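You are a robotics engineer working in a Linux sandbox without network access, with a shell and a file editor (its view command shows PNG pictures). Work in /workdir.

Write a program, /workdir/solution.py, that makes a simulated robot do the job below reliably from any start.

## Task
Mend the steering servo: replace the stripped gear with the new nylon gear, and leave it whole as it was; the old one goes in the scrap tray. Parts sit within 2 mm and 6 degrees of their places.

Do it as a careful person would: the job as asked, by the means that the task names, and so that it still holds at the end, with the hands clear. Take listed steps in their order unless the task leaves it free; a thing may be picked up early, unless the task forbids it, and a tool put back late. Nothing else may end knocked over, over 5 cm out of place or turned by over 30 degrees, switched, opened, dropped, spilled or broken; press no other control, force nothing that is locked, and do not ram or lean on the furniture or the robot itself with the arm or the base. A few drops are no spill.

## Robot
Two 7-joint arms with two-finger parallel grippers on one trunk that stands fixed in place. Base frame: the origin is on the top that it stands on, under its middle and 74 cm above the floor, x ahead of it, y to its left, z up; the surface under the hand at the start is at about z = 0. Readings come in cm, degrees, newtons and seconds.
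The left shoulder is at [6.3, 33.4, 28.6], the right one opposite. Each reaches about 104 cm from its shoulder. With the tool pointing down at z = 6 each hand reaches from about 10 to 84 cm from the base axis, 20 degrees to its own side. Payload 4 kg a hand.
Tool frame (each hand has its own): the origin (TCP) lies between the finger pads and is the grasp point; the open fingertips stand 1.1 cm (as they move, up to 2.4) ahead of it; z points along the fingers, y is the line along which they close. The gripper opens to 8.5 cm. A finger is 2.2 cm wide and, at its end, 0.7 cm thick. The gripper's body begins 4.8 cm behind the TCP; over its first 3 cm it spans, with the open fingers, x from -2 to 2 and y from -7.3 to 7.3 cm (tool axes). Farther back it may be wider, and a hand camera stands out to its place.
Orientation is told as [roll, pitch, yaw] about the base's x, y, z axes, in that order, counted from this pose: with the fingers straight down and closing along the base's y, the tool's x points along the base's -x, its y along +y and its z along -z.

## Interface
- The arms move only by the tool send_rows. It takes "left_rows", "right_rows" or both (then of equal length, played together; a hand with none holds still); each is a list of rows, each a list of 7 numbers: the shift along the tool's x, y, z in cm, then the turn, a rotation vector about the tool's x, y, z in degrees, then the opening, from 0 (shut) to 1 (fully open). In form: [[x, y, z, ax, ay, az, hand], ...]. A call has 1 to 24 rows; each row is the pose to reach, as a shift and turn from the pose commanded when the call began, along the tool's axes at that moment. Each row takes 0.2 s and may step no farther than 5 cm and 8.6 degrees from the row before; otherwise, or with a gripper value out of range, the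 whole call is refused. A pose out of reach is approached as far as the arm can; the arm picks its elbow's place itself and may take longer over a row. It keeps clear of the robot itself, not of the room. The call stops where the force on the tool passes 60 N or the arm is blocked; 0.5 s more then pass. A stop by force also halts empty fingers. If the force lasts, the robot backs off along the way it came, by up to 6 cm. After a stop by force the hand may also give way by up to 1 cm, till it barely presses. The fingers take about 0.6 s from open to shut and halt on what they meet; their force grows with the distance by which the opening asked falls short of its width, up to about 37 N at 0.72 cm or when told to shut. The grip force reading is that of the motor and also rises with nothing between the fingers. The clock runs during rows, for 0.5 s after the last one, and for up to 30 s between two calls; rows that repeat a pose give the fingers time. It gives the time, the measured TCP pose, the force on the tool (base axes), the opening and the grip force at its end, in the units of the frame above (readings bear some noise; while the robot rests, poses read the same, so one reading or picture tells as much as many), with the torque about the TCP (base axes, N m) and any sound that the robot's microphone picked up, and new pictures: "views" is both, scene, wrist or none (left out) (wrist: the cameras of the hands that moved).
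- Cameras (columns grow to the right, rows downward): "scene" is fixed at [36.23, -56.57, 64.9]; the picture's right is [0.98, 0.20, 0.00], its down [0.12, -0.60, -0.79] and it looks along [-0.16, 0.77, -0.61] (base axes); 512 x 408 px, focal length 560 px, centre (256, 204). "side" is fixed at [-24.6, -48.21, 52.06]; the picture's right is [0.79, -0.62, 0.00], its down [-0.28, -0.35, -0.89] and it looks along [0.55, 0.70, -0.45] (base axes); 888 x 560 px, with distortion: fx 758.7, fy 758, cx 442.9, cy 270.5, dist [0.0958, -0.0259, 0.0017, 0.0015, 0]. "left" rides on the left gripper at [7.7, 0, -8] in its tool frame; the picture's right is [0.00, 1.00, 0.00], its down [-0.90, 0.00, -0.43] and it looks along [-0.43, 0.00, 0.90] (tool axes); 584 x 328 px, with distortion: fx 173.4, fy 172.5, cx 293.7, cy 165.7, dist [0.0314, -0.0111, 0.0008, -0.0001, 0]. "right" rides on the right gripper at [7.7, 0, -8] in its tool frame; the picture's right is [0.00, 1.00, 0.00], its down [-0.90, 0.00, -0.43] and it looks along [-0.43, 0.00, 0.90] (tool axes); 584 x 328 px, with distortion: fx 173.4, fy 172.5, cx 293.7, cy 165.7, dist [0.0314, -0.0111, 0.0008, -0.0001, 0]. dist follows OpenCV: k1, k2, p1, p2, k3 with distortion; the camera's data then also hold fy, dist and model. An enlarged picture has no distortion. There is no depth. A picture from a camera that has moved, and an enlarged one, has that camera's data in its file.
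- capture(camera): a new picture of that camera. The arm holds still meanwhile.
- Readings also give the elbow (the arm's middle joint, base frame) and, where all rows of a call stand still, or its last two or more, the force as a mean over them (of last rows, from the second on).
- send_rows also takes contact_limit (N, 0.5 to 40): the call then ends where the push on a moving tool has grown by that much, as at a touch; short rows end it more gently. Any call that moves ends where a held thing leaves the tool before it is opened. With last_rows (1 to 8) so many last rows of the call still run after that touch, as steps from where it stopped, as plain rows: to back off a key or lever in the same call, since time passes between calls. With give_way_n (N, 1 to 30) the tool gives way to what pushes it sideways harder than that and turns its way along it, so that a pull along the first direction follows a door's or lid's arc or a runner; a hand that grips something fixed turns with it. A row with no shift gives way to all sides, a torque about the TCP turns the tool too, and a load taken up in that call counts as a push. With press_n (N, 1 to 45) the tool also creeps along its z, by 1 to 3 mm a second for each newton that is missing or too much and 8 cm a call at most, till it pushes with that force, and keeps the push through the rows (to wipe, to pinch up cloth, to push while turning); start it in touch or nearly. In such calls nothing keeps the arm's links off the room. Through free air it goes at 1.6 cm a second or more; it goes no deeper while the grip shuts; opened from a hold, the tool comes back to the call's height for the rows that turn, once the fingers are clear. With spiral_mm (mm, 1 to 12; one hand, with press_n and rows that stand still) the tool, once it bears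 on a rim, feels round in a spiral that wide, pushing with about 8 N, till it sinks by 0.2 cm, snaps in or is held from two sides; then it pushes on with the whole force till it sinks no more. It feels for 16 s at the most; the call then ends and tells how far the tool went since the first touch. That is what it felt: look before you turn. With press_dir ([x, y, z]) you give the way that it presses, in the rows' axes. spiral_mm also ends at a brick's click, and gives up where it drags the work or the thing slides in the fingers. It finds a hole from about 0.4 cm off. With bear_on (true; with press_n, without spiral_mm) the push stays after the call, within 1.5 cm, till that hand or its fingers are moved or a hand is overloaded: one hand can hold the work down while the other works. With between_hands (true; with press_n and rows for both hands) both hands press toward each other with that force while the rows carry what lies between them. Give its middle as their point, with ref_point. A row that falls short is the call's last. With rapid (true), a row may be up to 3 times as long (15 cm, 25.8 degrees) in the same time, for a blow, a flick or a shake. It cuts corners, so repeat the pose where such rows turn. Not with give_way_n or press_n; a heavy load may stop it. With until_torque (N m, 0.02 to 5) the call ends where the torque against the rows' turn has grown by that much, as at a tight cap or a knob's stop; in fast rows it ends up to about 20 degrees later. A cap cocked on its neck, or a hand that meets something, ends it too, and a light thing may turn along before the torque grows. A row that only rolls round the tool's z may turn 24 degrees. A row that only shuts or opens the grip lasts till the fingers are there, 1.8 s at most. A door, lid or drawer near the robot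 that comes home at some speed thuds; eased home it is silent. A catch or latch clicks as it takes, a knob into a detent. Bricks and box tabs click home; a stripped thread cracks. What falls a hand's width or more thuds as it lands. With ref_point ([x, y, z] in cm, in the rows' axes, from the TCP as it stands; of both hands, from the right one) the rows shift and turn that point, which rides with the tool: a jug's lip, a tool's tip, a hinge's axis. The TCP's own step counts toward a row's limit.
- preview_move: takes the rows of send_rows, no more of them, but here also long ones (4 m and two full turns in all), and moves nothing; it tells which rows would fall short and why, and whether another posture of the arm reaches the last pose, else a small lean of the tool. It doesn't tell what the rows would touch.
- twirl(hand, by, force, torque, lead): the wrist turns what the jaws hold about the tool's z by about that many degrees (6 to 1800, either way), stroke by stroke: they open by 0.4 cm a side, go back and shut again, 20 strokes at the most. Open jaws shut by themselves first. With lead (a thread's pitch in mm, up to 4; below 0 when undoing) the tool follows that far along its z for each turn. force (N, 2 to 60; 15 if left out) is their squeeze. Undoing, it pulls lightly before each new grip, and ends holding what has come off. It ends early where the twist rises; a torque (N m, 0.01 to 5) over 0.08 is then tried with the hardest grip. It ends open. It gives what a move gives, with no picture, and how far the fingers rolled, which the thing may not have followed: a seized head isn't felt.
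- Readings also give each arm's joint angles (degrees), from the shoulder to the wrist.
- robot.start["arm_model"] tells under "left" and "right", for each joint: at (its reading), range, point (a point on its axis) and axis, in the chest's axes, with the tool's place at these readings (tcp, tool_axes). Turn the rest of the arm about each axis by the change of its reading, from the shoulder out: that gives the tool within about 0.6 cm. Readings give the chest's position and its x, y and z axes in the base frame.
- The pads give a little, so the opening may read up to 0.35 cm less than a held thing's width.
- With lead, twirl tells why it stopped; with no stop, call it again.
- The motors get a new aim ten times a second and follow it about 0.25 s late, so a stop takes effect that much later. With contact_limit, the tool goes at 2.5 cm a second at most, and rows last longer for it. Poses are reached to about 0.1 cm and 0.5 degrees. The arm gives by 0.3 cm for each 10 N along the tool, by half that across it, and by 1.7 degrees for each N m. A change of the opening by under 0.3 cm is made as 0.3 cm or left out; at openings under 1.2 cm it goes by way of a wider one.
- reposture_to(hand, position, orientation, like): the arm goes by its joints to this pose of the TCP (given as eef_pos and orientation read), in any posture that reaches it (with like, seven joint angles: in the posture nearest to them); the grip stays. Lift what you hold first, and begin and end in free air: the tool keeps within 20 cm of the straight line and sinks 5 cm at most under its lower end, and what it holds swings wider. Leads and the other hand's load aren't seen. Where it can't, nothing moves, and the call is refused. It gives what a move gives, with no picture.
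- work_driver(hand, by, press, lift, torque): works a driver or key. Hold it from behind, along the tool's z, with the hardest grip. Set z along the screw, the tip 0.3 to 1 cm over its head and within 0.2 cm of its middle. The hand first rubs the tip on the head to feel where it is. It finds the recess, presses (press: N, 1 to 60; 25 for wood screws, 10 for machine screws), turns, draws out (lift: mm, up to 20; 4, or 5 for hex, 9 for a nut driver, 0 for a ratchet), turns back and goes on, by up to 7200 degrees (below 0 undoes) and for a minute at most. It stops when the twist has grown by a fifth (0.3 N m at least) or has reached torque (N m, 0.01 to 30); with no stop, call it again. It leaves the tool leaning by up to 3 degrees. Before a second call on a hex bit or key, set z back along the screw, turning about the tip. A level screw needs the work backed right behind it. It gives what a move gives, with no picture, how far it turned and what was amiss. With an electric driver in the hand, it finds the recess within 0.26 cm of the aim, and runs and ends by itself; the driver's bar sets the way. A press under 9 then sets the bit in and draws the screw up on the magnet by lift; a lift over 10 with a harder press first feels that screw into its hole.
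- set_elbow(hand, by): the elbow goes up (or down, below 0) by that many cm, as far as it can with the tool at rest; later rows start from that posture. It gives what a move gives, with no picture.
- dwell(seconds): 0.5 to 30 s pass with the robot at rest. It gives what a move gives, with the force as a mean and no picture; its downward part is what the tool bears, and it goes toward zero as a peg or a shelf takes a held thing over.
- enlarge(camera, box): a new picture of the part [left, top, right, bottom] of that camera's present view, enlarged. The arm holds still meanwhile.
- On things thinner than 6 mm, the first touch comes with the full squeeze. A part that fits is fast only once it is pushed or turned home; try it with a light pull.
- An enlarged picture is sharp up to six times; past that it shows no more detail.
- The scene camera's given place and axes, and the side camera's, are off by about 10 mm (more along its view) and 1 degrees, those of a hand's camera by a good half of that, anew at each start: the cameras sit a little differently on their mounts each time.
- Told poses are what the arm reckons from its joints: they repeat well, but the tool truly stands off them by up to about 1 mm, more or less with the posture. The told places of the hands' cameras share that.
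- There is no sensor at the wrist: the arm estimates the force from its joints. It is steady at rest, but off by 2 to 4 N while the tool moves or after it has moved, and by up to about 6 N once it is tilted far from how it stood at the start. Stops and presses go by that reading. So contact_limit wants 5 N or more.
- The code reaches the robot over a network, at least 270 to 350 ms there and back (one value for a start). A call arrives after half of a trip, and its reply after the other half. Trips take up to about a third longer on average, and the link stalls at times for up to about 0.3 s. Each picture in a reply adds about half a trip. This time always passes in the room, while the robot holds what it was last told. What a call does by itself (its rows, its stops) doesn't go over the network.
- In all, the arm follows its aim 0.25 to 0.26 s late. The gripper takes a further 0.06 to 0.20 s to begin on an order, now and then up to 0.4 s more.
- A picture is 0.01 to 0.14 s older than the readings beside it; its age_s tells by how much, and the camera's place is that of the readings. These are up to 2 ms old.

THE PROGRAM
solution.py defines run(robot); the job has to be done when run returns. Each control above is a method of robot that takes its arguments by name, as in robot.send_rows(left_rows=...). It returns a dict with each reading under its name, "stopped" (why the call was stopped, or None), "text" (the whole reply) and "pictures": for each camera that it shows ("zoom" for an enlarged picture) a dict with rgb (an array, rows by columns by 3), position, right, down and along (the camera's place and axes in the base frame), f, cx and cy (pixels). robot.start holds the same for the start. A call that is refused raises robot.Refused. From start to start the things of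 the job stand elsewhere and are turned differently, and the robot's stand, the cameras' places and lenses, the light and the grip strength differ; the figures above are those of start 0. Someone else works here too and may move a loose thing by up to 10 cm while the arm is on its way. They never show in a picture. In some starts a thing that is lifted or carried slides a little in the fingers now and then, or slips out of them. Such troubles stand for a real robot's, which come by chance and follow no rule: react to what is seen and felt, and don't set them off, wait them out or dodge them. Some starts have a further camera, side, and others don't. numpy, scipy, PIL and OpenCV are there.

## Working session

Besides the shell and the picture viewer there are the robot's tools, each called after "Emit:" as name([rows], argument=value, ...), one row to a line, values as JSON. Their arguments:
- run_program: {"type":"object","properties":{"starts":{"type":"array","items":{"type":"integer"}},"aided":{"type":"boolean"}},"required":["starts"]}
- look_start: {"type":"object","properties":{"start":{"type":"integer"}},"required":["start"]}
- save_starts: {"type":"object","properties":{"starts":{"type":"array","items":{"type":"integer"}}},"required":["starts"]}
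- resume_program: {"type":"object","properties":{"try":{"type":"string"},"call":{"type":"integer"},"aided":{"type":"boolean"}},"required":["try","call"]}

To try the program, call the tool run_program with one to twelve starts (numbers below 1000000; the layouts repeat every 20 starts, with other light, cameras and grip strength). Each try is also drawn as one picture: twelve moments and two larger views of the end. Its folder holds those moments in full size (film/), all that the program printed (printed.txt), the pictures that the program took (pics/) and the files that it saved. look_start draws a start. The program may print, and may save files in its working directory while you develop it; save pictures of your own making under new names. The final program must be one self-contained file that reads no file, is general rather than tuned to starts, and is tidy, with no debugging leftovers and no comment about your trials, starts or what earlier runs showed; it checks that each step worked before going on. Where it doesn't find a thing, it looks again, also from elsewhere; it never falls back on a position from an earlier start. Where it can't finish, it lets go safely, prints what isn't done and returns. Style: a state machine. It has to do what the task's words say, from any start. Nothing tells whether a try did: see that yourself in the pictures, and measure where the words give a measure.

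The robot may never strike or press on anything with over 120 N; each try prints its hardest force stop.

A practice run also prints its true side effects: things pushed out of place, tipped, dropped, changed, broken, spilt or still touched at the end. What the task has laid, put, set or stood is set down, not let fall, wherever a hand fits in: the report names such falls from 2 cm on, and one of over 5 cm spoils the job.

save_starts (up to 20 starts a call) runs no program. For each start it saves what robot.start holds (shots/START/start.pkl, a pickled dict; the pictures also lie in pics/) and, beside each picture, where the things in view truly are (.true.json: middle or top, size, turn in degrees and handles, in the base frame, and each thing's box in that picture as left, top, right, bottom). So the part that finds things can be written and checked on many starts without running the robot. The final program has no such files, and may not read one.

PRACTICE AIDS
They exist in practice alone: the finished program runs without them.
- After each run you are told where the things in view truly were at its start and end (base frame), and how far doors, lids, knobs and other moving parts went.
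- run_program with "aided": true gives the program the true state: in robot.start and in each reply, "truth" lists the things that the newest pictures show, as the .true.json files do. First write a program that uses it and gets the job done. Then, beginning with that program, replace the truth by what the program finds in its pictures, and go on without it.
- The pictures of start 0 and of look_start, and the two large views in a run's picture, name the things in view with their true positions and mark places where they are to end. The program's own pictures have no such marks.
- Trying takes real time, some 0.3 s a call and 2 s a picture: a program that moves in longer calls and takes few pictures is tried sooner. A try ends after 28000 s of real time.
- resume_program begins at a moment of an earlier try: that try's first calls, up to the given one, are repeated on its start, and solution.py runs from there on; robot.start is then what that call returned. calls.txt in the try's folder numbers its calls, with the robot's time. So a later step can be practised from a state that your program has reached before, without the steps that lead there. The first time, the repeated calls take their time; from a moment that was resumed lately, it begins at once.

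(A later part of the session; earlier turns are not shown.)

```bash
cd /workdir && ls && wc -l src/*.py && cat build.sh && cat src/00_head.py src/10_geometry.py src/20_shapes.py src/25_models.py
```

```text
build.sh
dev
pics
runs
shots
solution.py
src
start0
   15 src/00_head.py
  141 src/10_geometry.py
   92 src/20_shapes.py
  156 src/25_models.py
  278 src/30_vision.py
  177 src/40_hand.py
  257 src/50_bench.py
  394 src/60_machine.py
 1510 total
#!/bin/bash
cd /workdir
if [ "$1" = final ]; then cat src/*.py > solution.py; else cat src/*.py dev/debug.py > solution.py; fi
python -c "import ast;ast.parse(open('/workdir/solution.py').read())" && wc -l solution.py
"""Mend the steering servo: swap its stripped gear for the nylon one and close it again.

Every thing is found by fitting the edges of its model to pictures from a hand camera.
A state machine then moves one part at a time, and looks after each move to see that
the part is where it should be.  Lengths are in cm, angles in degrees, forces in N.
"""

from dataclasses import dataclass, replace
from enum import Enum, auto

import cv2
import numpy as np
from scipy.optimize import least_squares
from scipy.spatial.transform import Rotation

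# ---------------------------------------------------------------------------
# Geometry
# ---------------------------------------------------------------------------

UP = np.array([0.0, 0.0, 1.0])
POINTING_DOWN = np.diag([-1.0, 1.0, -1.0])


def vec(*values):
    return np.array(values, float)


def norm(v):
    return np.linalg.norm(v, axis=-1)


def unit(v):
    return v / np.maximum(norm(v), 1e-9)[..., None]


def wrap(angle, period=360.0):
    return (angle + period / 2) % period - period / 2


def heading(angle):
    a = np.radians(angle)
    return np.stack([np.cos(a), np.sin(a), 0.0 * a], -1)


def bearing(v):
    return np.degrees(np.arctan2(v[1], v[0]))


def turn(rotation_vector):
    return Rotation.from_rotvec(rotation_vector, degrees=True).as_matrix()


def turn_vector(matrix):
    return Rotation.from_matrix(matrix).as_rotvec(degrees=True)


def at_height(point, z):
    return vec(point[0], point[1], z)


class Pose:
    """A rigid placement.  Its rotation is a yaw about z followed by a lean."""

    def __init__(self, pos=(0, 0, 0), rot=None):
        self.pos = np.array(pos, float)
        self.rot = np.eye(3) if rot is None else rot

    @classmethod
    def of(cls, pos, yaw=0.0, lean=(0, 0, 0)):
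        return cls(pos, turn(lean) @ turn(yaw * UP))

    def __matmul__(self, other):
        return Pose(self.out(other.pos), self.rot @ other.rot)

    def inverse(self):
        return Pose(-self.pos @ self.rot, self.rot.T)

    def out(self, points):
        return np.asarray(points, float) @ self.rot.T + self.pos

    def into(self, points):
        return (np.asarray(points, float) - self.pos) @ self.rot

    def shifted(self, shift):
        return Pose(self.pos + shift, self.rot)

    def spun(self, angle):
        return Pose(self.pos, self.rot @ turn(angle * UP))

    def swung(self, rotation_vector, pivot):
        rot = turn(rotation_vector)
        return Pose(pivot + rot @ (self.pos - pivot), rot @ self.rot)

    def angle_to(self, other):
        return norm(turn_vector(self.rot.T @ other.rot))

    @property
    def axis(self):
        return self.rot[:, 2]

    @property
    def tilt(self):
        return np.degrees(np.arccos(np.clip(self.axis[2], -1, 1)))

    @property
    def lean(self):
        hinge = np.cross(UP, self.axis)
        return (unit(hinge) if norm(hinge) > 1e-8 else vec(1, 0, 0)) * self.tilt

    @property
    def yaw(self):
        return bearing((turn(-self.lean) @ self.rot)[:, 0])


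class Block:
    """An upright box, or with one half width a cylinder, in some frame."""

    def __init__(self, half, low, high, centre=(0, 0)):
        self.round = np.isscalar(half)
        self.half = vec(*np.broadcast_to(half, 2), (high - low) / 2)
        self.centre = vec(*centre, (high + low) / 2)

    def shifted(self, shift):
        block = Block(self.half[0] if self.round else self.half[:2], -self.half[2], self.half[2])
        block.centre = self.centre + shift
        return block

    def corners(self):
        """Points along the rims of the bottom and of the top."""
        rim = heading(np.arange(0, 360, 15 if self.round else 45))
        rim = rim if self.round else np.round(rim)
        return self.centre + self.half * np.vstack([rim - UP, rim + UP])

    def distance(self, points):
        q = np.abs(points - self.centre)
        if self.round:
            q = np.stack([norm(q[..., :2]), q[..., 2]], -1) - self.half[1:]
        else:
            q = q - self.half
        return norm(np.maximum(q, 0)) + np.minimum(q.max(-1), 0)

    def hides(self, points, eye):
        """Which of the lines from the points to the eye pass through the block."""
        start, way = points - self.centre, eye - points
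        way = np.where(np.abs(way) < 1e-9, 1e-9, way)
        a, b = (-self.half - start) / way, (self.half - start) / way
        enter = np.maximum(np.minimum(a, b).max(-1), 0)
        leave = np.minimum(np.maximum(a, b).min(-1), 1)
        hit = enter < leave
        if self.round:
            s, w = start[:, :2], way[:, :2]
            nearest = np.minimum(np.maximum(-(s * w).sum(-1) / (w * w).sum(-1), enter), leave)
            hit &= norm(s + nearest[:, None] * w) < self.half[0]
        return hit


class Shape:
    """The edges of a part as sample points, and the blocks that make up its body.

    A sample has a point, a direction, the normals of the two faces that meet
    there, and a radius if the edge is rounded and shows only as a silhouette.
    """

    def __init__(self, *blocks):
        self.blocks = list(blocks)
        self.samples = np.zeros((0, 13))

    def plus(self, other=None, shift=(0, 0, 0)):
        """A copy, to which another shape may be joined."""
        other = other or Shape()
        shape = Shape(*self.blocks, *(block.shifted(shift) for block in other.blocks))
        shape.samples = np.vstack([self.samples, other.samples + np.pad(shift, (0, 10))])
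        return shape

    def edge(self, points, direction, face_a, face_b, radius=0.0):
        columns = np.broadcast_arrays(points, direction, face_a, face_b)
        rows = np.hstack([*columns, np.full((len(points), 1), radius)])
        self.samples = np.vstack([self.samples, rows])
        return self

    def ring(self, radius, z, centre=(0, 0), facing=1, count=48):
        out = heading((np.arange(count) + 0.5) * 360 / count)
        return self.edge(vec(*centre, z) + radius * out, np.cross(UP, out), facing * UP, out)

    def line(self, start, end, face_a, face_b, radius=0.0, step=0.25):
        start, end = vec(*start), vec(*end)
        count = max(1, int(norm(end - start) / step + 0.5))
        share = (np.arange(count) + 0.5) / count
        return self.edge(start + share[:, None] * (end - start), unit(end - start),
                         face_a, face_b, radius)

    def rod(self, radius, low, high, centre=(0, 0), step=0.1):
        for side in (1, -1):
            ends = [(*centre, low), (*centre, high)][::side]
            self.line(*ends, np.zeros(3), np.zeros(3), radius, step)
        return self

    def teeth(self, count, root, tip, z, facing=1, widths=(0.25, 0.25), phase=0.0, centre=(0, 0)):
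        """The outline of a toothed face; from behind, only the tips of the teeth show."""
        land, gap = widths[0] / 2, widths[1] / 2
        share = vec(gap - 0.5, -land, land, 0.5 - gap, 0.5 + gap)
        angles = (np.arange(count)[:, None] + share) * 360 / count + phase
        corners = heading(angles) * vec(root, tip, tip, root, root)[:, None] + vec(*centre, z)
        for k in range(4):
            along = unit(corners[:, k + 1] - corners[:, k])
            flank = np.cross(along, UP) if k == 1 else facing * UP
            self.edge((corners[:, k] + corners[:, k + 1]) / 2, along, facing * UP, flank)
        return self

    def box(self, half, low, high, radius, centre=(0, 0), step=0.25, foot=True):
        """A box whose top and upright edges are rounded."""
        middle = vec(*centre, 0)
        reach = vec(*half, 0) - radius * vec(1, 1, 0)
        for angle in range(0, 360, 90):
            out, along = heading(angle), heading(angle + 90.0)
            start, end = middle + reach * (out - along), middle + reach * (out + along)
            top, rim = (high - radius) * UP, low * UP + radius * out
            self.line(start + top, end + top, UP, out, radius, step)
            if foot:
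                self.line(start + rim, end + rim, -UP, out, 0.0, step)
                self.line(end + low * UP, end + top, out, along, radius, step)
        return self

    def seen(self, pose, view, cover=()):
        """The visible samples: their points and directions in the part's frame."""
        point, direction, face_a, face_b = (self.samples[:, k:k + 3] for k in (0, 3, 6, 9))
        radius = self.samples[:, 12]
        eye = pose.into(view.pose.pos)
        ray = unit(eye - point)
        front_a, front_b = (ray * face_a).sum(1) > 0.02, (ray * face_b).sum(1) > 0.02
        rod = norm(face_a) == 0
        shows = np.where(radius > 0, (front_a != front_b) | rod, front_a | front_b)
        across = unit(np.cross(direction, ray))
        side = np.where((across * (face_a + face_b)).sum(1) < 0, -1.0, 1.0)
        point = point + (radius * side)[:, None] * across
        index = np.flatnonzero(shows)
        point, direction, ray = point[index], direction[index], ray[index]
        world = pose.out(point)
        keep = view.contains(world)
        for block in self.blocks:
            keep &= ~block.hides(point + 0.06 * ray, eye)
        for frame, blocks in (*cover, *view.cover):
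            near, far = frame.into(world), frame.into(view.pose.pos)
            for block in blocks:
                keep &= ~block.hides(near, far)
        return point[keep], direction[keep], index[keep]




# ---------------------------------------------------------------------------
# The things of the job.  Each model has its origin at its foot, with z up.
# ---------------------------------------------------------------------------

BOARD_TOP = 1.1
BOARD_HALF = vec(22.0, 9.5)
BOARD_COLOUR = (99, 130, 158)
PIN_SPACING = 1.7
DECK = 4.4
PEG_SHOULDER = 0.5
PEG_ENTRY = 1.0
TRAY_FLOOR = 0.4
TRAY_INSIDE = vec(3.8, 3.0)


@dataclass
class Model:
    plain: Shape        # the edges that look the same however a round thing is spun
    outline: Shape      # these and smooth stand-ins for the teeth, for the coarse search
    detail: Shape       # all edges
    colour: tuple
    period: float = 360.0       # the spin after which it looks the same
    tilts: tuple = (0.0,)       # the tilts at which it can lie

    def __post_init__(self):
        self.blocks = self.plain.blocks
        self.corners = np.vstack([block.corners() for block in self.blocks])
        self.radius = norm(self.corners[:, :2]).max()
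        self.height = self.corners[:, 2].max()
        self.round = self.period < 90

    def resting(self, pose, support):
        """The pose, raised or lowered till the thing touches a surface of that height."""
        return pose.shifted((support - pose.out(self.corners)[:, 2].min()) * UP)


@dataclass
class Handling:
    seat: np.ndarray    # its foot's place in the servo
    entry: float        # how far above that it comes free
    grip: float         # the height at which it is gripped
    depth: float        # how far the fingertips reach past that
    width: float
    pitch: float        # it fits its seat at spins this far apart
    alike: float = 360.0    # and is as it was at spins this far apart
    snaps: bool = False


def wheel(shape, low, high, centre=(0, 0), phase=0.0):
    for z, facing in ((high, 1), (low, -1)):
        shape.teeth(36, 1.15, 1.258, z, facing, (0.27, 0.18), phase, centre)
    return shape


def pinion(shape, z, centre=(0, 0), phase=0.0):
    return shape.teeth(12, 0.388, 0.494, z, 1, (0.28, 0.23), phase, centre)


def gear_model(colour):
    low, high, top = 0.467, 0.943, 1.6
    plain = Shape(Block(0.45, 0, low), Block(1.14, low, high), Block(0.4, high, top))
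    plain.ring(0.165, top, count=20).ring(0.165, 0, facing=-1, count=20)
    outline = plain.plus().ring(1.2, high).ring(1.22, low, facing=-1).ring(0.44, top, count=20)
    detail = pinion(wheel(plain.plus(), low, high), top, phase=-2.5)
    return Model(plain, outline, detail, colour, 30.0, (0.0, 34.0, 137.0, 180.0))


def output_gear_model():
    low, high, collar, top = 1.03, 1.53, 2.32, 3.25
    plain = Shape(Block(0.45, 0, collar), Block(1.14, low, high), Block(0.36, collar, top - 0.02))
    plain.rod(0.467, 1.65, 2.25).rod(0.379, 2.5, 3.1)
    plain.ring(0.379, top - 0.097, count=24).ring(0.292, top, count=20)
    outline = plain.plus().ring(1.2, high).ring(1.22, low, facing=-1)
    return Model(plain, outline, wheel(plain.plus(), low, high), (170, 165, 160), 10.0,
                 (0.0, 57.0, 114.0))


def horn_model():
    low, top = 0.835, 1.25
    plain = Shape(Block(0.55, 0, low), Block(1.27, low, top))
    plain.ring(1.293, top).ring(1.293, low, facing=-1)
    detail = plain.plus()
    for angle in range(0, 360, 45):
        detail.ring(0.115, top, 0.954 * heading(angle)[:2], count=8)
    return Model(plain, plain, detail, (48, 81, 148), 45.0, (0.0, 50.0, 180.0))


def cover_model():
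    top = 2.47
    shape = Shape(Block((3.92, 1.66), 0, top - 0.06))
    shape.box((4.01, 1.752), 0.07, top, 0.16).ring(0.52, top, (1.9, 0), count=24)
    return Model(shape, shape, shape, (168, 55, 52), 360.0, (0.0, 90.0, -90.0, 180.0))


def servo_model():
    plate, clamp, brass = 1.0, 2.145, (-PIN_SPACING, 0)
    plain = Shape(Block((5.7, 3.5), 0, plate - 0.05), Block((3.95, 1.7), 0, 4.1, (-0.2, 0)),
                  Block((3.7, 1.5), 0, DECK, (-0.2, 0)), Block(1.14, DECK, 4.72, brass),
                  Block(0.42, DECK, 5.3, brass), Block((3.15, 2.6), 0, clamp - 0.05))
    plain.box((5.8, 3.6), 0, plate, 0.15, foot=False)
    for side in (1, -1):
        plain.box((3.215, 0.43), plate, clamp, 0.05, (0, 2.215 * side), foot=False)
        plain.line((1.71 + 0.59 * side, -3.5, plate), (1.71, -2.7, plate), UP, UP, step=0.12)
        for end in (1, -1):
            plain.ring(0.31, 2.28, (2.4 * end, 2.2 * side), count=12)
    outline = plain.plus().ring(1.2, 4.736, brass)
    detail = pinion(wheel(plain.plus(), DECK, 4.736, brass, 3.8), 5.325, brass, 11.4)
    detail.teeth(9, 0.222, 0.32, 4.83, 1, (0.28, 0.23), 14.9, (-3.268, 0))
    return Model(plain, outline, detail, (70, 70, 70))


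def peg_model():
    shape = Shape(Block(0.98, 0, PEG_SHOULDER - 0.02), Block(0.13, 0, PEG_SHOULDER + PEG_ENTRY))
    shape.ring(1.02, PEG_SHOULDER).ring(1.05, 0, facing=-1).rod(0.145, 0.7, 1.3)
    return Model(shape, shape, shape, (202, 164, 116), 0.0)


def tray_model():
    top = 2.6
    shape = Shape(Block((4.0, 3.3), 0, TRAY_FLOOR))
    shape.box((4.2, 3.52), 0, top, 0.25, foot=False)
    for side in (1, -1):
        shape.blocks += [Block((0.15, 3.35), 0, top - 0.1, (4.0 * side, 0)),
                         Block((4.05, 0.15), 0, top - 0.1, (0, 3.3 * side))]
        shape.line((3.88 * side, -2.7, 2.55), (3.88 * side, 2.7, 2.55), UP, vec(-side, 0, 0))
        shape.line((-3.5, 3.2 * side, 2.55), (3.5, 3.2 * side, 2.55), UP, vec(0, -side, 0))
    return Model(shape, shape, shape, (236, 200, 53), 180.0)


class Thing:
    """Something on the bench, with what it sits on and where; without a place it is lost."""

    def __init__(self, name, model, handling=None):
        self.name, self.model, self.handling = name, model, handling
        self.home = handling and Pose(handling.seat)
        self.host = self.place = self.last_seen = None

    @property
    def pose(self):
        if self.host is None or self.place is None:
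            return self.place
        return self.host.pose and self.host.pose @ self.place

    @property
    def middle(self):
        return self.pose.out(self.model.height / 2 * UP)

    def lose(self):
        self.last_seen = self.middle if self.pose else self.last_seen
        self.host = self.place = None

    def put(self, pose, host=None):
        self.host = host
        self.place = host.pose.inverse() @ pose if host else pose
```

```bash
cd /workdir && cat src/30_vision.py
```

```text
# ---------------------------------------------------------------------------
# Vision
# ---------------------------------------------------------------------------

FAINT_EDGE = 0.07
FLAT = (0.003, 0.03)        # the slack in height and lean of a thing that stands flat
FREE = (0.4, 6.0)           # and of one that may lie anyhow
FINE_STAGES = (0.1, 0.03), (0.06, 0.02), (0.04, 0.015), (0.04, 0.015)


class View:
    """An undistorted picture with its camera's pose and what blocks its sight."""

    def __init__(self, picture, mount=Pose(), cover=()):
        u, _, vt = np.linalg.svd(np.stack([picture[k] for k in ("right", "down", "along")], 1))
        self.told = Pose(picture["position"], u @ vt)
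        self.pose = self.told @ mount
        self.rgb = picture["rgb"]
        self.f = picture["f"]
        self.centre = vec(picture["cx"], picture["cy"]) - 0.5
        self.size = vec(*self.rgb.shape[1::-1])
        self.cover = cover
        self.gradient_cache = {}

    def project(self, points, pose=None):
        q = (pose or self.pose).into(points)
        return self.centre + self.f * q[..., :2] / np.maximum(q[..., 2:], 0.1)

    def contains(self, points):
        pixels = self.project(points)
        return ((pixels > 3) & (pixels < self.size - 4)).all(-1)

    def ray(self, pixels):
        q = (np.asarray(pixels, float) - self.centre) / self.f
        return np.concatenate([q, np.ones_like(q[..., :1])], -1) @ self.pose.rot.T

    def ground(self, pixels, z):
        ray = self.ray(pixels)
        return self.pose.pos + ray * ((z - self.pose.pos[2]) / ray[..., 2:])

    def slid(self, pose, point, z):
        """The pose moved along the line of sight through the point, till its foot is at z."""
        return pose.shifted(self.ground(self.project(point), point[2] + z - pose.pos[2]) - point)

    def scale(self, point):
        """Pixels for each cm at the point."""
        return self.f / max(self.pose.into(point)[2], 1.0)

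    def normals(self, points, directions):
        pixels = self.project(points)
        along = unit(self.project(points + 0.01 * directions) - pixels)
        return pixels, along[:, ::-1] * vec(1, -1)

    def gradients(self, blur):
        """Colour gradients along the columns and the rows, scaled to a step's height."""
        blur = round(max(blur, 0.9) * 4) / 4
        if blur not in self.gradient_cache:
            image = cv2.GaussianBlur(np.log(self.rgb.astype(np.float32) + 40), (0, 0), blur)
            self.gradient_cache[blur] = [
                cv2.Scharr(image, -1, dx, 1 - dx, scale=2.5 * (blur + 0.4) / 32) for dx in (1, 0)]
        return self.gradient_cache[blur]

    def edge_field(self, blur):
        """Edge directions as doubled angles, of length near 1 on any clear edge."""
        gx, gy = self.gradients(blur)
        xx, yy, xy = (gx * gx).sum(2), (gy * gy).sum(2), (gx * gy).sum(2)
        energy = xx + yy
        level = energy + 0.5 * cv2.GaussianBlur(energy, (0, 0), 2.5 * blur) + FAINT_EDGE ** 2
        return np.dstack([(xx - yy) / level, 2 * xy / level])

    def clear(self, points):
        """Which of the points lie in the picture with nothing before them."""
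        clear = self.contains(points)
        for frame, blocks in self.cover:
            for block in blocks:
                clear &= ~block.hides(frame.into(points), frame.into(self.pose.pos))
        return clear

    def colours(self, points):
        """The tints at a grid of points."""
        pixels = self.project(points).astype(np.float32)
        return tint(cv2.remap(self.rgb, pixels, None, cv2.INTER_LINEAR))


def tint(rgb):
    """Redness, blueness and brightness; a change of the light only adds to these."""
    red, green, blue = np.moveaxis(np.log(np.asarray(rgb, float) + 10), -1, 0)
    return np.stack([red - green, blue - green, (red + green + blue) / 3], -1)


def likeness(tints, colour):
    wanted = tint(colour)
    spread = 0.12 + 0.25 * norm(wanted[:2])
    return np.exp(-0.5 * norm((tints - wanted) / vec(spread, spread, 0.5)) ** 2)


def bluish(tints):
    return (tints[..., 0] < -0.05) & (tints[..., 1] > 0.04) & (tints[..., 1] < 0.42)


def doubled(normals):
    return np.stack([normals[:, 0] ** 2 - normals[:, 1] ** 2, 2 * normals[:, 0] * normals[:, 1]], 1)


def scan(shape, view, guesses, radius, grain, cover=()):
    """Slides each guessed pose over the picture; gives (score, pose), best first."""
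    scale = view.scale(guesses[0].pos)
    stride = max(1, int(grain * scale))
    steps = int(radius * scale / stride) + 1
    field = view.edge_field(grain * scale)[::stride, ::stride]
    field = np.pad(field, ((steps, steps + 1), (steps, steps + 1), (0, 0)))
    windows = np.lib.stride_tricks.sliding_window_view(field, (2 * steps + 1,) * 2, (0, 1))
    results = []
    for guess in guesses:
        points, directions, _ = shape.seen(guess, view, cover)
        if len(points) < 12:
            continue
        pixels, normals = view.normals(guess.out(points), directions @ guess.rot.T)
        column, row = np.round(pixels / stride).astype(int).T
        scores = np.tensordot(doubled(normals).astype(np.float32), windows[row, column], 2)
        best = np.unravel_index(scores.argmax(), scores.shape)
        middle = guess.out(points.mean(0))
        moved = view.ground(view.project(middle) + stride * (vec(*best[::-1]) - steps), middle[2])
        results.append((scores[best] / (len(points) + 10), guess.shifted(moved - middle)))
    return sorted(results, key=lambda result: -result[0])


class Match:
    """For each visible sample of a shape, the edge found nearest to it in a view."""

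    def __init__(self, shape, pose, view, reach, blur, cover=()):
        self.view = view
        points, directions, index = shape.seen(pose, view, cover)
        self.visible = len(points)
        self.points, self.index = points, index
        self.normals = self.pixels = np.zeros((0, 2))
        if not len(points):
            return
        pixels, normals = view.normals(pose.out(points), directions @ pose.rot.T)
        scale = view.scale(pose.pos)
        reach = max(reach * scale, 1.5)
        offsets = np.linspace(-reach - 1, reach + 1, 2 * int(min(reach, 12)) + 7)
        probes = (pixels[:, None] + offsets[:, None] * normals[:, None]).astype(np.float32)
        gx, gy = (cv2.remap(g, probes, None, cv2.INTER_LINEAR) for g in view.gradients(blur * scale))
        nx, ny = normals[:, 0, None, None], normals[:, 1, None, None]
        across, along = norm(gx * nx + gy * ny), norm(gx * ny - gy * nx)
        before, peak, after = across[:, :-2], across[:, 1:-1], across[:, 2:]
        good = (peak > before) & (peak >= after) & (peak > FAINT_EDGE) & (along[:, 1:-1] < 0.6 * peak)
        merit = good * peak ** 0.5 * np.exp(-(offsets[1:-1] / reach) ** 2)
        rows = np.flatnonzero(good.any(1))
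        best = merit.argmax(1)[rows]
        a, b, c = before[rows, best], peak[rows, best], after[rows, best]
        shift = offsets[1 + best] + (offsets[1] - offsets[0]) * (a - c) / (2 * (a - 2 * b + c))
        self.points, self.index, self.normals = points[rows], index[rows], normals[rows]
        self.pixels = pixels[rows] + shift[:, None] * self.normals

    def errors(self, pose, camera=None):
        offsets = self.view.project(pose.out(self.points), camera) - self.pixels
        return (offsets * self.normals).sum(1)


@dataclass
class Fit:
    pose: Pose = None
    fitting: int = 0        # so many of the visible edge samples lie on an edge in the picture
    visible: int = 0

    @property
    def share(self):
        return self.fitting / (self.visible + 10)

    @property
    def merit(self):
        return self.fitting * self.share


def nudged(pose, change):
    return Pose(pose.pos + change[:3], turn(change[3:]) @ pose.rot)


def refine(shape, view, pose, slack, stages, cover=()):
    """Pulls the shape's edges onto those in the view.

    slack is how far the height (cm) and the lean (degrees) may stray from the guess;
    each stage is the reach of the edge search and the blur, both in cm.
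    """
    weight = 1 / vec(5, 5, slack[0], slack[1], slack[1], 20)
    change = np.zeros(6)
    for reach, blur in stages:
        match = Match(shape, nudged(pose, change), view, reach, blur, cover)
        spread = max(0.3 * reach * view.scale(pose.pos), 0.5)

        def errors(x):
            return match.errors(nudged(pose, x)) / spread

        for _ in range(4):
            error = errors(change)
            slope = np.stack([(errors(change + d) - error) / 1e-3 for d in 1e-3 * np.eye(6)], 1)
            trust = 0.15 / (1 + error ** 2) ** 2
            change -= np.linalg.solve(slope.T @ (trust[:, None] * slope) + np.diag(weight ** 2),
                                      slope.T @ (trust * error) + weight ** 2 * change)
    return Fit(nudged(pose, change), (np.abs(errors(change)) < 2).sum(), match.visible)


def locate(model, view, guesses, radius, slack, cover=()):
    """The best fit of the model near one of the guessed poses."""
    grain, fits = max(0.09, 0.04 * model.radius), [Fit()]
    stages = (4 * grain, grain), (2 * grain, grain), (0.15, 0.08)
    found = [pose for _, pose in scan(model.outline, view, guesses, radius, grain, cover)]
    found = found[:3] + [pose for pose in found[3:] if pose.tilt < 1][:2]
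    found = [refine(model.outline, view, pose, slack, stages, cover).pose for pose in found]
    spins = np.unique(np.linspace(-0.5, 0.5, 21) * model.period * model.round)
    for pose in found + guesses * (len(guesses) == 1):
        spun = [pose.spun(spin) for spin in spins]
        for _, start in scan(model.detail, view, spun, max(0.35, 3 * grain), 0.03, cover)[:1]:
            fits.append(refine(model.detail, view, start, slack, FINE_STAGES, cover))
    return max(fits, key=lambda fit: fit.merit)


def solve_mount(sightings):
    """From (match, pose) pairs of one upright thing: the camera's mount, the thing, the misfit."""
    first = sightings[0][1]

    def unpack(x):
        pose = Pose.of((first.pos[0] + x[6], first.pos[1] + x[7], BOARD_TOP), first.yaw + x[8])
        return nudged(Pose(), x[:6]), pose, x[9:].reshape(-1, 3)

    def errors(x):
        camera, pose, strays = unpack(x)
        misses = [match.errors(pose.shifted(stray), match.view.told @ camera) / 3
                  for (match, _), stray in zip(sightings, strays)]
        return np.concatenate([*misses, x[:6], strays.ravel() / 0.03])

    camera, pose, strays = unpack(least_squares(errors, np.zeros(9 + 3 * len(sightings))).x)
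    return camera, pose, norm(strays).max()


def grid(xs, ys, z):
    x, y = np.meshgrid(xs, ys)
    return np.dstack([x, y, np.full(x.shape, z)])


def find_board(view):
    """The board's frame: on the table, x along the board and y away from the robot."""
    step = 0.4
    points = grid(np.arange(-10, 75, step), np.arange(-45, 55, step), BOARD_TOP)
    blue = bluish(view.colours(points)).astype(np.uint8)
    count, labels = cv2.connectedComponents(cv2.morphologyEx(blue, cv2.MORPH_OPEN, np.ones((5, 5))))
    edges = Shape().box(BOARD_HALF, 0, BOARD_TOP, 0.0, step=1.0, foot=False)
    for label in range(1, count):
        region = points[labels == label][:, :2].astype(np.float32)
        centre, size, angle = cv2.minAreaRect(region)
        if size[0] < size[1]:
            size, angle = size[::-1], angle + 90
        filled = len(region) * step ** 2 > 0.5 * np.prod(2 * BOARD_HALF)
        if filled and np.abs(size - 2 * BOARD_HALF).max() < 3:
            stages = (1.5, 0.3), (0.8, 0.2), (0.5, 0.0)
            fit = refine(edges, view, Pose.of((*centre, 0), angle), FLAT, stages)
            if fit.share > 0.55:
                return fit.pose.spun(180 * (fit.pose.into(vec(0, 0, 0))[1] > 0))
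    return None


def spots(view, board, model, height):
    """Places on and round the board that have the model's colour and size: (strength, point)."""
    step = 0.25
    points = board.out(grid(np.arange(-36, 36, step), np.arange(-28, 16, step), height))
    tints = view.colours(points)
    clear = view.clear(points.reshape(-1, 3)).reshape(points.shape[:2])
    plain = clear & bluish(tints)
    if plain.sum() < 100:
        return []
    tints += tint(BOARD_COLOUR) - np.median(tints[plain], 0)
    like = likeness(tints, model.colour) * clear
    size = model.radius / step
    strength = cv2.GaussianBlur(like, (0, 0), 0.5 * size) - cv2.GaussianBlur(like, (0, 0), 1.3 * size)
    peaks = (strength > 0.03) & (strength == cv2.dilate(strength, np.ones((int(2 * size),) * 2)))
    return list(zip(strength[peaks], points[peaks]))
```

```bash
cd /workdir && cat src/40_hand.py src/50_bench.py
```

```text
# ---------------------------------------------------------------------------
# The hands.  A hand's frame is that of its tool, turned so that z points up.
# ---------------------------------------------------------------------------

FULL_OPENING = 8.5
WRIST_HEIGHT = 31.0
TOUCH = 6.0


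class Setback(Exception):
    """A step did not work as meant; the job goes on from what is known now."""


def fingertip(opening):
    """How far the fingertips stand ahead of the TCP."""
    return np.sqrt(32.7 - (opening / 2 - 0.6) ** 2) - 3.3


def finger_blocks(opening):
    tip, half = -fingertip(opening), opening / 2
    blocks = [Block((2.2, 7.0), 4.8, 9.0)]
    for side in (1, -1):
        blocks += [Block((1.1, 0.37), tip, tip + 3.8, (0, side * (half + 0.35))),
                   Block((0.8, 0.45), tip + 0.8, tip + 3.8, (0, side * (half + 1.15))),
                   Block((1.5, 1.8), tip + 3.8, 4.8, (0, side * (half + 1.9)))]
    return blocks


def hand_points(*openings):
    """Points on the fingers at these openings, on the camera and on the wrist."""
    blocks = [Block((2.2, 2.5), 6.5, 11.0, (-7.7, 0)), Block(5.0, 9.0, WRIST_HEIGHT)]
    for opening in openings:
        blocks += finger_blocks(opening)
    return np.vstack([block.corners() for block in blocks])


class Hand:
    def __init__(self, robot, side):
        self.robot, self.side = robot, side
        self.reading = robot.start
        self.shoulder = vec(*robot.start["chest position"]) + robot.start["arm_model"][side]["point"][1]
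        self.lens = View(robot.start["pictures"][side])
        self.camera = self.pose.inverse() @ self.lens.told
        self.mount = Pose()
        self.calibrated = False
        self.aim = self.pose
        self.asked = FULL_OPENING
        self.barred = []

    def read(self, name):
        return np.array(self.reading[f"{self.side}_{name}"], float)

    @property
    def pose(self):
        rotation = Rotation.from_euler("xyz", self.read("orientation"), degrees=True)
        return Pose(self.read("eef_pos"), rotation.as_matrix())

    @property
    def opening(self):
        return float(self.read("grip_width"))

    def heard(self, sound):
        return any("heard" in line and sound in line for line in self.reading["text"].splitlines())

    def twist(self, pose):
        """How far the wrist is rolled from the middle of its range."""
        return wrap(pose.yaw - bearing(pose.pos - self.shoulder) + 180)

    def strain(self, pose):
        """A cost that grows toward the ends of the arm's reach."""
        span = norm(pose.out(WRIST_HEIGHT * UP) - self.shoulder)
        return (0.7 * max(29 - span, 0, span - 70) + max(abs(self.twist(pose)) - 125, 0) / 8
                + pose.tilt / 10)

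    def route(self, start, goal, step, turn_step=8.0):
        """Poses from start to goal that swing round the shoulder and keep the wrist in range."""
        twists = [self.twist(start), self.twist(goal)]
        if start is self.aim:
            roll = self.read("joint angles")[6] * (1 if self.side == "right" else -1)
            twists[0] = roll + wrap(twists[0] - roll)
        if abs(twists[1] - twists[0]) > 345:
            twists[1] = twists[0] + wrap(twists[1] - twists[0])
        ends = [vec(norm((pose.pos - self.shoulder)[:2]), bearing(pose.pos - self.shoulder),
                    pose.pos[2], twist, *pose.lean) for pose, twist in zip((start, goal), twists)]
        change = ends[1] - ends[0]
        length = norm(vec(change[0], np.radians(change[1]) * max(ends[0][0], ends[1][0]), change[2]))
        turning = abs(change[1] + change[3]) + norm(change[4:])
        count = int(max(length / step, turning / turn_step)) + 1
        return [Pose.of(at_height(self.shoulder + radius * heading(azimuth), z),
                        azimuth + twist - 180, lean)
                for radius, azimuth, z, twist, *lean in np.linspace(*ends, count + 1)[1:]]

    def rows(self, poses):
        steps = [self.aim.inverse() @ pose for pose in poses]
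        rows = [[*POINTING_DOWN @ step.pos, *POINTING_DOWN @ turn_vector(step.rot),
                 self.asked / FULL_OPENING] for step in steps]
        return {f"{self.side}_rows": np.array(rows).tolist()}

    def reaches(self, goal, height):
        """Whether the arm can get to the goal by way of that height."""
        if any(norm(goal.pos - pose.pos) < 1.5 and goal.angle_to(pose) < 12 for pose in self.barred):
            return False
        above = Pose(at_height(goal.pos, max(goal.pos[2], height)), goal.rot)
        rows = self.rows([*self.route(self.aim, above, 12.0, 40.0), goal])
        if "every row is in reach" in self.robot.preview_move(**rows)["text"]:
            return True
        self.barred.append(goal)
        return False

    def send(self, poses, **options):
        """Plays the poses; says whether the call ran to its end."""
        for first in range(0, len(poses), 20):
            chunk = poses[first:first + 20]
            self.reading = self.robot.send_rows(**self.rows(chunk), **options)
            self.aim = chunk[-1]
            if self.reading["stopped"] or norm(self.pose.pos - self.aim.pos) > 1.5:
                self.aim = self.pose
                return False
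        return True

    def move(self, goal, step=3.0):
        """Goes through free air to the goal."""
        for _ in range(2):
            if not self.send([*self.route(self.aim, goal, step), goal]):
                break
            miss = np.r_[self.pose.pos - goal.pos, turn_vector(self.pose.rot @ goal.rot.T)]
            if norm(miss[:3]) < 0.3 and norm(miss[3:]) < 1.5:
                self.aim = nudged(goal, 0.3 * miss)
                return
            self.aim = self.pose
        raise Setback(f"the {self.side} hand did not get where it was sent")

    def rise(self, height, step=3.0):
        if self.aim.pos[2] < height - 0.3:
            self.move(Pose(at_height(self.aim.pos, height), self.aim.rot), step)

    def travel(self, goal, height):
        """Goes to the goal, crossing the bench no lower than that height."""
        self.rise(height)
        if goal.pos[2] < height:
            self.move(Pose(at_height(goal.pos, height), goal.rot))
        self.move(goal)

    def sink(self, depth, step, limit=TOUCH):
        """Goes straight down by that much, or till it touches; says whether it touched."""
        start, count = self.aim, int(depth / step) + 1
        poses = [start.shifted(-drop * UP) for drop in np.linspace(0, depth, count + 1)[1:]]
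        if self.send(poses, contact_limit=limit):
            return False
        self.aim = Pose(at_height(start.pos, self.pose.pos[2]), start.rot)
        return True

    def press(self, force, rows=8):
        start = self.aim
        self.send([start] * rows, press_n=force)
        self.aim = Pose(at_height(start.pos, self.pose.pos[2]), start.rot)

    def jaws(self, opening):
        opening = float(np.clip(opening, 0, FULL_OPENING))
        if abs(opening - self.asked) > 0.05:
            self.asked = opening
            self.send([self.aim])

    def look(self, point=None, radius=None):
        """An enlarged picture of what lies within the radius of the point, or the whole view."""
        middle, half = self.lens.size / 2, self.lens.size / 2
        if point is not None:
            camera = self.pose @ self.camera @ self.mount
            distance = norm(point - camera.pos)
            depth = max(camera.into(point)[2], 1.0)
            half = half * np.clip(self.lens.f * radius * distance / depth ** 2 / half[1], 1 / 6, 1)
            middle = np.clip(self.lens.project(point, camera), half, self.lens.size - half)
        box = np.round([*middle - half, *middle + half]).astype(int).tolist()
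        picture = self.robot.enlarge(camera=self.side, box=box)["pictures"]["zoom"]
        return View(picture, self.mount, [(self.pose, finger_blocks(self.opening))])


# ---------------------------------------------------------------------------
# What is known of the bench, and the choice of grasps and places
# ---------------------------------------------------------------------------

TRAVEL_HEIGHT = 14.0
LEAFLET_FOOT = 12.0         # the leaflet and the wall, from the board's middle line
LEAFLET_SLOPE = 0.6
WALL = 31.0
JAW_PLAY = 1.1
HOPELESS = 100.0


@dataclass
class Plan:
    grasp: Pose     # the hand, in the frame of the part
    berth: Pose     # where the part is to end, in the frame of its host or of the base


class Bench:
    def __init__(self):
        self.board = None
        self.servo = Thing("servo", servo_model())
        self.tray = Thing("scrap tray", tray_model())
        self.peg = Thing("peg", peg_model())
        gear = Handling(vec(0, 0, DECK), 1.7, 0.7, 0.48, 2.3, 10.0, 30.0)
        self.nylon = Thing("nylon gear", gear_model((245, 243, 231)), gear)
        self.stripped = Thing("stripped gear", gear_model((114, 86, 56)), gear)
        self.output = Thing("output gear", output_gear_model(),
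                            Handling(vec(PIN_SPACING, 0, DECK), 1.35, 1.28, 0.6, 2.3, 10.0))
        self.cover = Thing("gear cover", cover_model(),
                           Handling(vec(-0.2, 0, 4.08), 3.6, 1.5, 1.0, 3.5, 360.0, snaps=True))
        self.horn = Thing("servo horn", horn_model(),
                          Handling(vec(PIN_SPACING, 0, 6.79), 0.9, 1.04, 0.72, 2.58, 45.0))
        self.parts = [self.horn, self.cover, self.output, self.stripped, self.nylon]
        self.things = [self.servo, self.tray, self.peg, *self.parts]
        for part in self.parts[:-1]:
            part.host, part.place = self.servo, part.home
        self.spoilt_spots = []

    def ends(self):
        """Each part with the place where it is to end, in the order of the work."""
        return [(self.stripped, self.tray),
                *((part, self.servo) for part in (self.nylon, self.output, self.cover, self.horn))]

    def next_step(self):
        """The part that is to move next, and its new host; with no host it goes on the board."""
        steps = [(part, host) for part, host in self.ends() if part.host is not host]
        if self.nylon.host is not self.servo:
            aside = {self.output: self.peg, self.stripped: self.tray}
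            steps = [(part, aside.get(part)) for part in self.seated()] + steps
        if not steps:
            return None, None
        strays = [(part, None) for part in self.parts if part is not steps[0][0] and self.in_the_way(part)]
        return (strays + steps)[0]

    def lost(self):
        return [thing for thing in self.things if not thing.place]

    def seated(self):
        return [part for part in self.parts if part.host is self.servo]

    def appearance(self, thing):
        """The thing's model; that of the servo takes in the parts that sit in it."""
        model = thing.model
        for part in self.seated() if thing is self.servo else ():
            shapes = (shape.plus(part.model.plain, part.home.pos)
                      for shape in (model.plain, model.outline, model.detail))
            model = Model(*shapes, part.model.colour if part is self.cover else model.colour)
        return model

    def solids(self, near, without=()):
        return [(thing.pose, thing.model.blocks) for thing in self.things
                if thing.pose and thing not in without and norm(thing.pose.pos - near) < 22]

    def ground(self, points):
        inside = (np.abs(self.board.into(points)[..., :2]) < BOARD_HALF).all(-1)
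        return BOARD_TOP * inside

    def supports(self, point):
        """The heights of the surfaces on which a part near the point may lie."""
        around = at_height(point, 0) + 1.5 * heading(np.arange(0, 360, 90))
        heights = set(self.ground(around))
        for thing in (self.servo, self.tray, self.cover):
            for block in thing.model.blocks[:3] if thing.pose else ():
                top = thing.pose.out(block.centre + block.half * UP)[2]
                if block.distance(thing.pose.into(at_height(point, top))) < 1.0:
                    heights.add(round(top, 1))
        return sorted(heights)

    def promise(self, thing, strength, point):
        """How likely it is that a spot of the right colour is the thing."""
        taken = any(other.pose and norm((other.middle - point)[:2]) < other.model.radius
                    for other in self.things if other is not thing)
        far = 0.0 if thing.last_seen is None else norm((point - thing.last_seen)[:2])
        beyond = self.board.into(point)[1] > LEAFLET_FOOT
        return strength * np.exp(-far / 20) * (0.4 if taken else 1.0) * (0.2 if beyond else 1.0)

    def mistaken(self, thing, view, pose):
        """Whether what fits as one of the two like gears has the colour of the other."""
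        if thing not in (self.nylon, self.stripped):
            return False
        face = (thing.handling.grip + np.copysign(0.24, pose.axis[2])) * UP
        points = pose.out(face + 0.85 * heading(np.arange(0, 360, 15)))
        red, blue, _ = np.median(view.colours(points[None])[0], 0)
        return (red - blue > 0.42) != (thing is self.stripped)

    def lying(self, thing, view, point):
        """Every way in which the thing may lie where the view shows the point."""
        model, poses = thing.model, []
        for tilt in model.tilts:
            step = 6 if not model.round else 360 if tilt in (0, 180) else 24
            for yaw in range(0, 180 if model.period == 180 else 360, step):
                poses.append(Pose.of((0, 0, 0), yaw, tilt * heading(yaw)))
        heights = [BOARD_TOP] if thing in (self.servo, self.peg) else self.supports(point)
        guesses = []
        for pose in (model.resting(pose, height) for pose in poses for height in heights):
            middle = pose.out(model.height / 2 * UP)
            guesses.append(pose.shifted(view.ground(view.project(point), middle[2]) - middle))
        return guesses

    def level(self, part, pose):
        """The height of the seat or the surface on which the part stands upright, if it does."""
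        seats = (self.servo, part.home.pos), (self.peg, PEG_SHOULDER * UP)
        places = [host.pose.out(seat) for host, seat in seats if host.pose]
        places.append(at_height(pose.pos, self.ground(pose.pos)))
        heights = [place[2] for place in places if norm(place - pose.pos) < 0.35]
        return heights[0] if heights and pose.tilt < 5 else None

    def settle(self, thing, pose):
        """Notes the thing's pose, and what it sits in or on."""
        thing.put(Pose(pose.pos) if thing is self.peg else pose)
        if not thing.handling:
            return
        if self.servo.pose:
            off = (self.servo.pose @ thing.home).inverse() @ pose
            spin = 0.0 if thing.model.round else off.yaw
            if norm(off.pos) < 0.18 and off.tilt < 4 and abs(spin) < 4:
                thing.put(pose, self.servo)
        if self.peg.pose and norm(self.peg.pose.into(pose.pos) - PEG_SHOULDER * UP) < 0.4:
            thing.put(pose, self.peg)
        if self.tray.pose:
            inside = self.tray.pose.into(thing.middle)
            if (np.abs(inside[:2]) < TRAY_INSIDE).all() and inside[2] < 2.0:
                thing.put(pose, self.tray)

    def in_the_way(self, part):
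        """Whether a loose part lies on the servo or close beside it."""
        if part.host or not part.pose:
            return False
        corners = self.servo.pose.into(part.pose.out(part.model.corners))
        return Block((5.0, 3.6), 0, 12).distance(corners).min() < 0

    def room(self, points):
        """How far the points stay from the leaflet and the wall behind it."""
        _, y, z = self.board.into(points).T
        return (np.minimum(LEAFLET_FOOT + LEAFLET_SLOPE * z, WALL) - y).min()

    def crowding(self, points, without=()):
        """A cost that grows as the points come near anything."""
        solids = self.solids(points.mean(0) * vec(1, 1, 0), without)
        solids.append((self.board, [Block(BOARD_HALF, 0, BOARD_TOP)]))
        low = points[points[:, 2] < TRAVEL_HEIGHT - 2]
        gaps = [self.room(points) / 3]
        for frame, blocks in solids if len(low) else ():
            local = frame.into(low)
            gaps += [block.distance(local).min() for block in blocks]
        gaps = np.array(gaps)
        return 1.5 * (np.maximum(1.4 - gaps, 0) ** 2).sum() + HOPELESS * (gaps.min() < 0.02)

    def free_spots(self, part, hands):
        """The roomiest places on the board, handy to the servo, that the hands can reach."""
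        reach = BOARD_HALF - part.model.radius - 1.5
        points = self.board.out(grid(*(np.arange(-r, r, 0.5) for r in reach), BOARD_TOP)).reshape(-1, 3)
        gap = np.full(len(points), 5.0 + part.model.radius)
        for thing in self.things:
            if thing.pose and thing is not part and not isinstance(thing.host, Hand):
                local = thing.pose.into(points) * vec(1, 1, 0)
                half = np.abs(thing.model.corners[:, :2]).max(0)
                gap = np.minimum(gap, Block(half, -1, 1).distance(local))
        if part is self.horn and self.cover.host is self.servo:
            reserved = self.free_spots(self.cover, hands)[0]
            gap = np.minimum(gap, norm(points - reserved) - self.cover.model.radius)
        cost = 0.08 * norm(points - self.servo.pose.pos) - gap + HOPELESS * (gap < part.model.radius)
        for hand in hands:
            cost += 0.5 * np.maximum(30 - norm((points - hand.shoulder)[:, :2]), 0)
        for spot in self.spoilt_spots:
            cost += HOPELESS * (norm(points - spot) < 3)
        first = points[cost.argmin()]
        return [first, points[(cost + HOPELESS * (norm(points - first) < 5)).argmin()]]

    def berths(self, part, host, hands):
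        """The poses in which the part may be left on that host, each with a cost."""
        if host is self.servo:
            home = self.servo.pose @ part.home
            return [(2.0 * bool(spin % part.handling.alike), home.spun(spin))
                    for spin in np.arange(0, 360, part.handling.pitch)]
        if host:
            places = [host.pose.out((PEG_SHOULDER if host is self.peg else TRAY_FLOOR) * UP)]
        else:
            places = self.free_spots(part, hands)
        return [(rank, Pose.of(place, part.pose.yaw + spin))
                for rank, place in enumerate(places) for spin in range(0, 360, 20)]

    def grasps(self, part):
        """The poses in which a hand may take the part, each with a cost."""
        pose, handling = part.pose, part.handling
        tips = finger_blocks(handling.width)
        tips = np.vstack([tips[1].corners(), tips[4].corners()])
        if not part.model.round:
            frames = [pose, pose.spun(180)]
        elif pose.tilt < 8:
            frames = [pose.spun(spin - part.home.yaw) for spin in range(0, 360, 10)]
        else:
            frames = [Pose.of(pose.pos, bearing(pose.axis) + spin, pose.lean / 2) for spin in (0, 180)]
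        for frame in frames:
            for lean in (0, 12, -12, 22, -22) if pose.tilt < 8 else (0, 6, -6):
                for shift in (0, 0.4, -0.4):
                    grasp = Pose(pose.out(handling.grip * UP), frame.rot @ turn((0, lean, 0)))
                    grasp = grasp @ Pose((shift, 0, fingertip(handling.width) - handling.depth))
                    lowest = min(pose.into(grasp.out(tips))[:, 2].min(),
                                 grasp.out(tips)[:, 2].min() - pose.out(part.model.corners)[:, 2].min())
                    lift = max(0.2 - lowest, 0)
                    yield 1.2 * abs(shift) + 4 * lift, grasp.shifted(lift * grasp.axis)

    def plan(self, hand, part, host, hands):
        """The best way for the hand to take the part to the host, or None if there is none."""
        points = hand_points(part.handling.width, part.handling.width + JAW_PLAY)

        def cost(pose, start):
            return (hand.strain(pose) + self.crowding(pose.out(points), [part])
                    + abs(hand.twist(pose) - hand.twist(start)) / 150)

        held = part.host is hand
        if held:
            grasps = [(0.0, hand.pose)]
        else:
            grasps = sorted(((extra + cost(grasp, hand.aim), grasp) for extra, grasp in self.grasps(part)),
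                            key=lambda option: option[0])
            grasps = [option for option in grasps if option[0] < HOPELESS][:120]
        berths, options, costs = self.berths(part, host, hands), [], {}
        for grasp_cost, grasp in grasps:
            hold = part.pose.inverse() @ grasp
            for extra, berth in berths:
                goal = berth @ hold
                key = (*np.round(goal.pos, 1), *np.round(goal.rot[:2].ravel() * 30))
                if key not in costs:
                    costs[key] = cost(goal, goal)
                total = grasp_cost + extra + costs[key] + abs(hand.twist(goal) - hand.twist(grasp)) / 150
                options.append((total, grasp, goal, hold, berth))
        for total, grasp, goal, hold, berth in sorted(options, key=lambda option: option[0]):
            if total > HOPELESS:
                break
            if (held or hand.reaches(grasp, TRAVEL_HEIGHT)) and hand.reaches(goal, TRAVEL_HEIGHT):
                return Plan(hold, host.pose.inverse() @ berth if host else berth)
        return None
```

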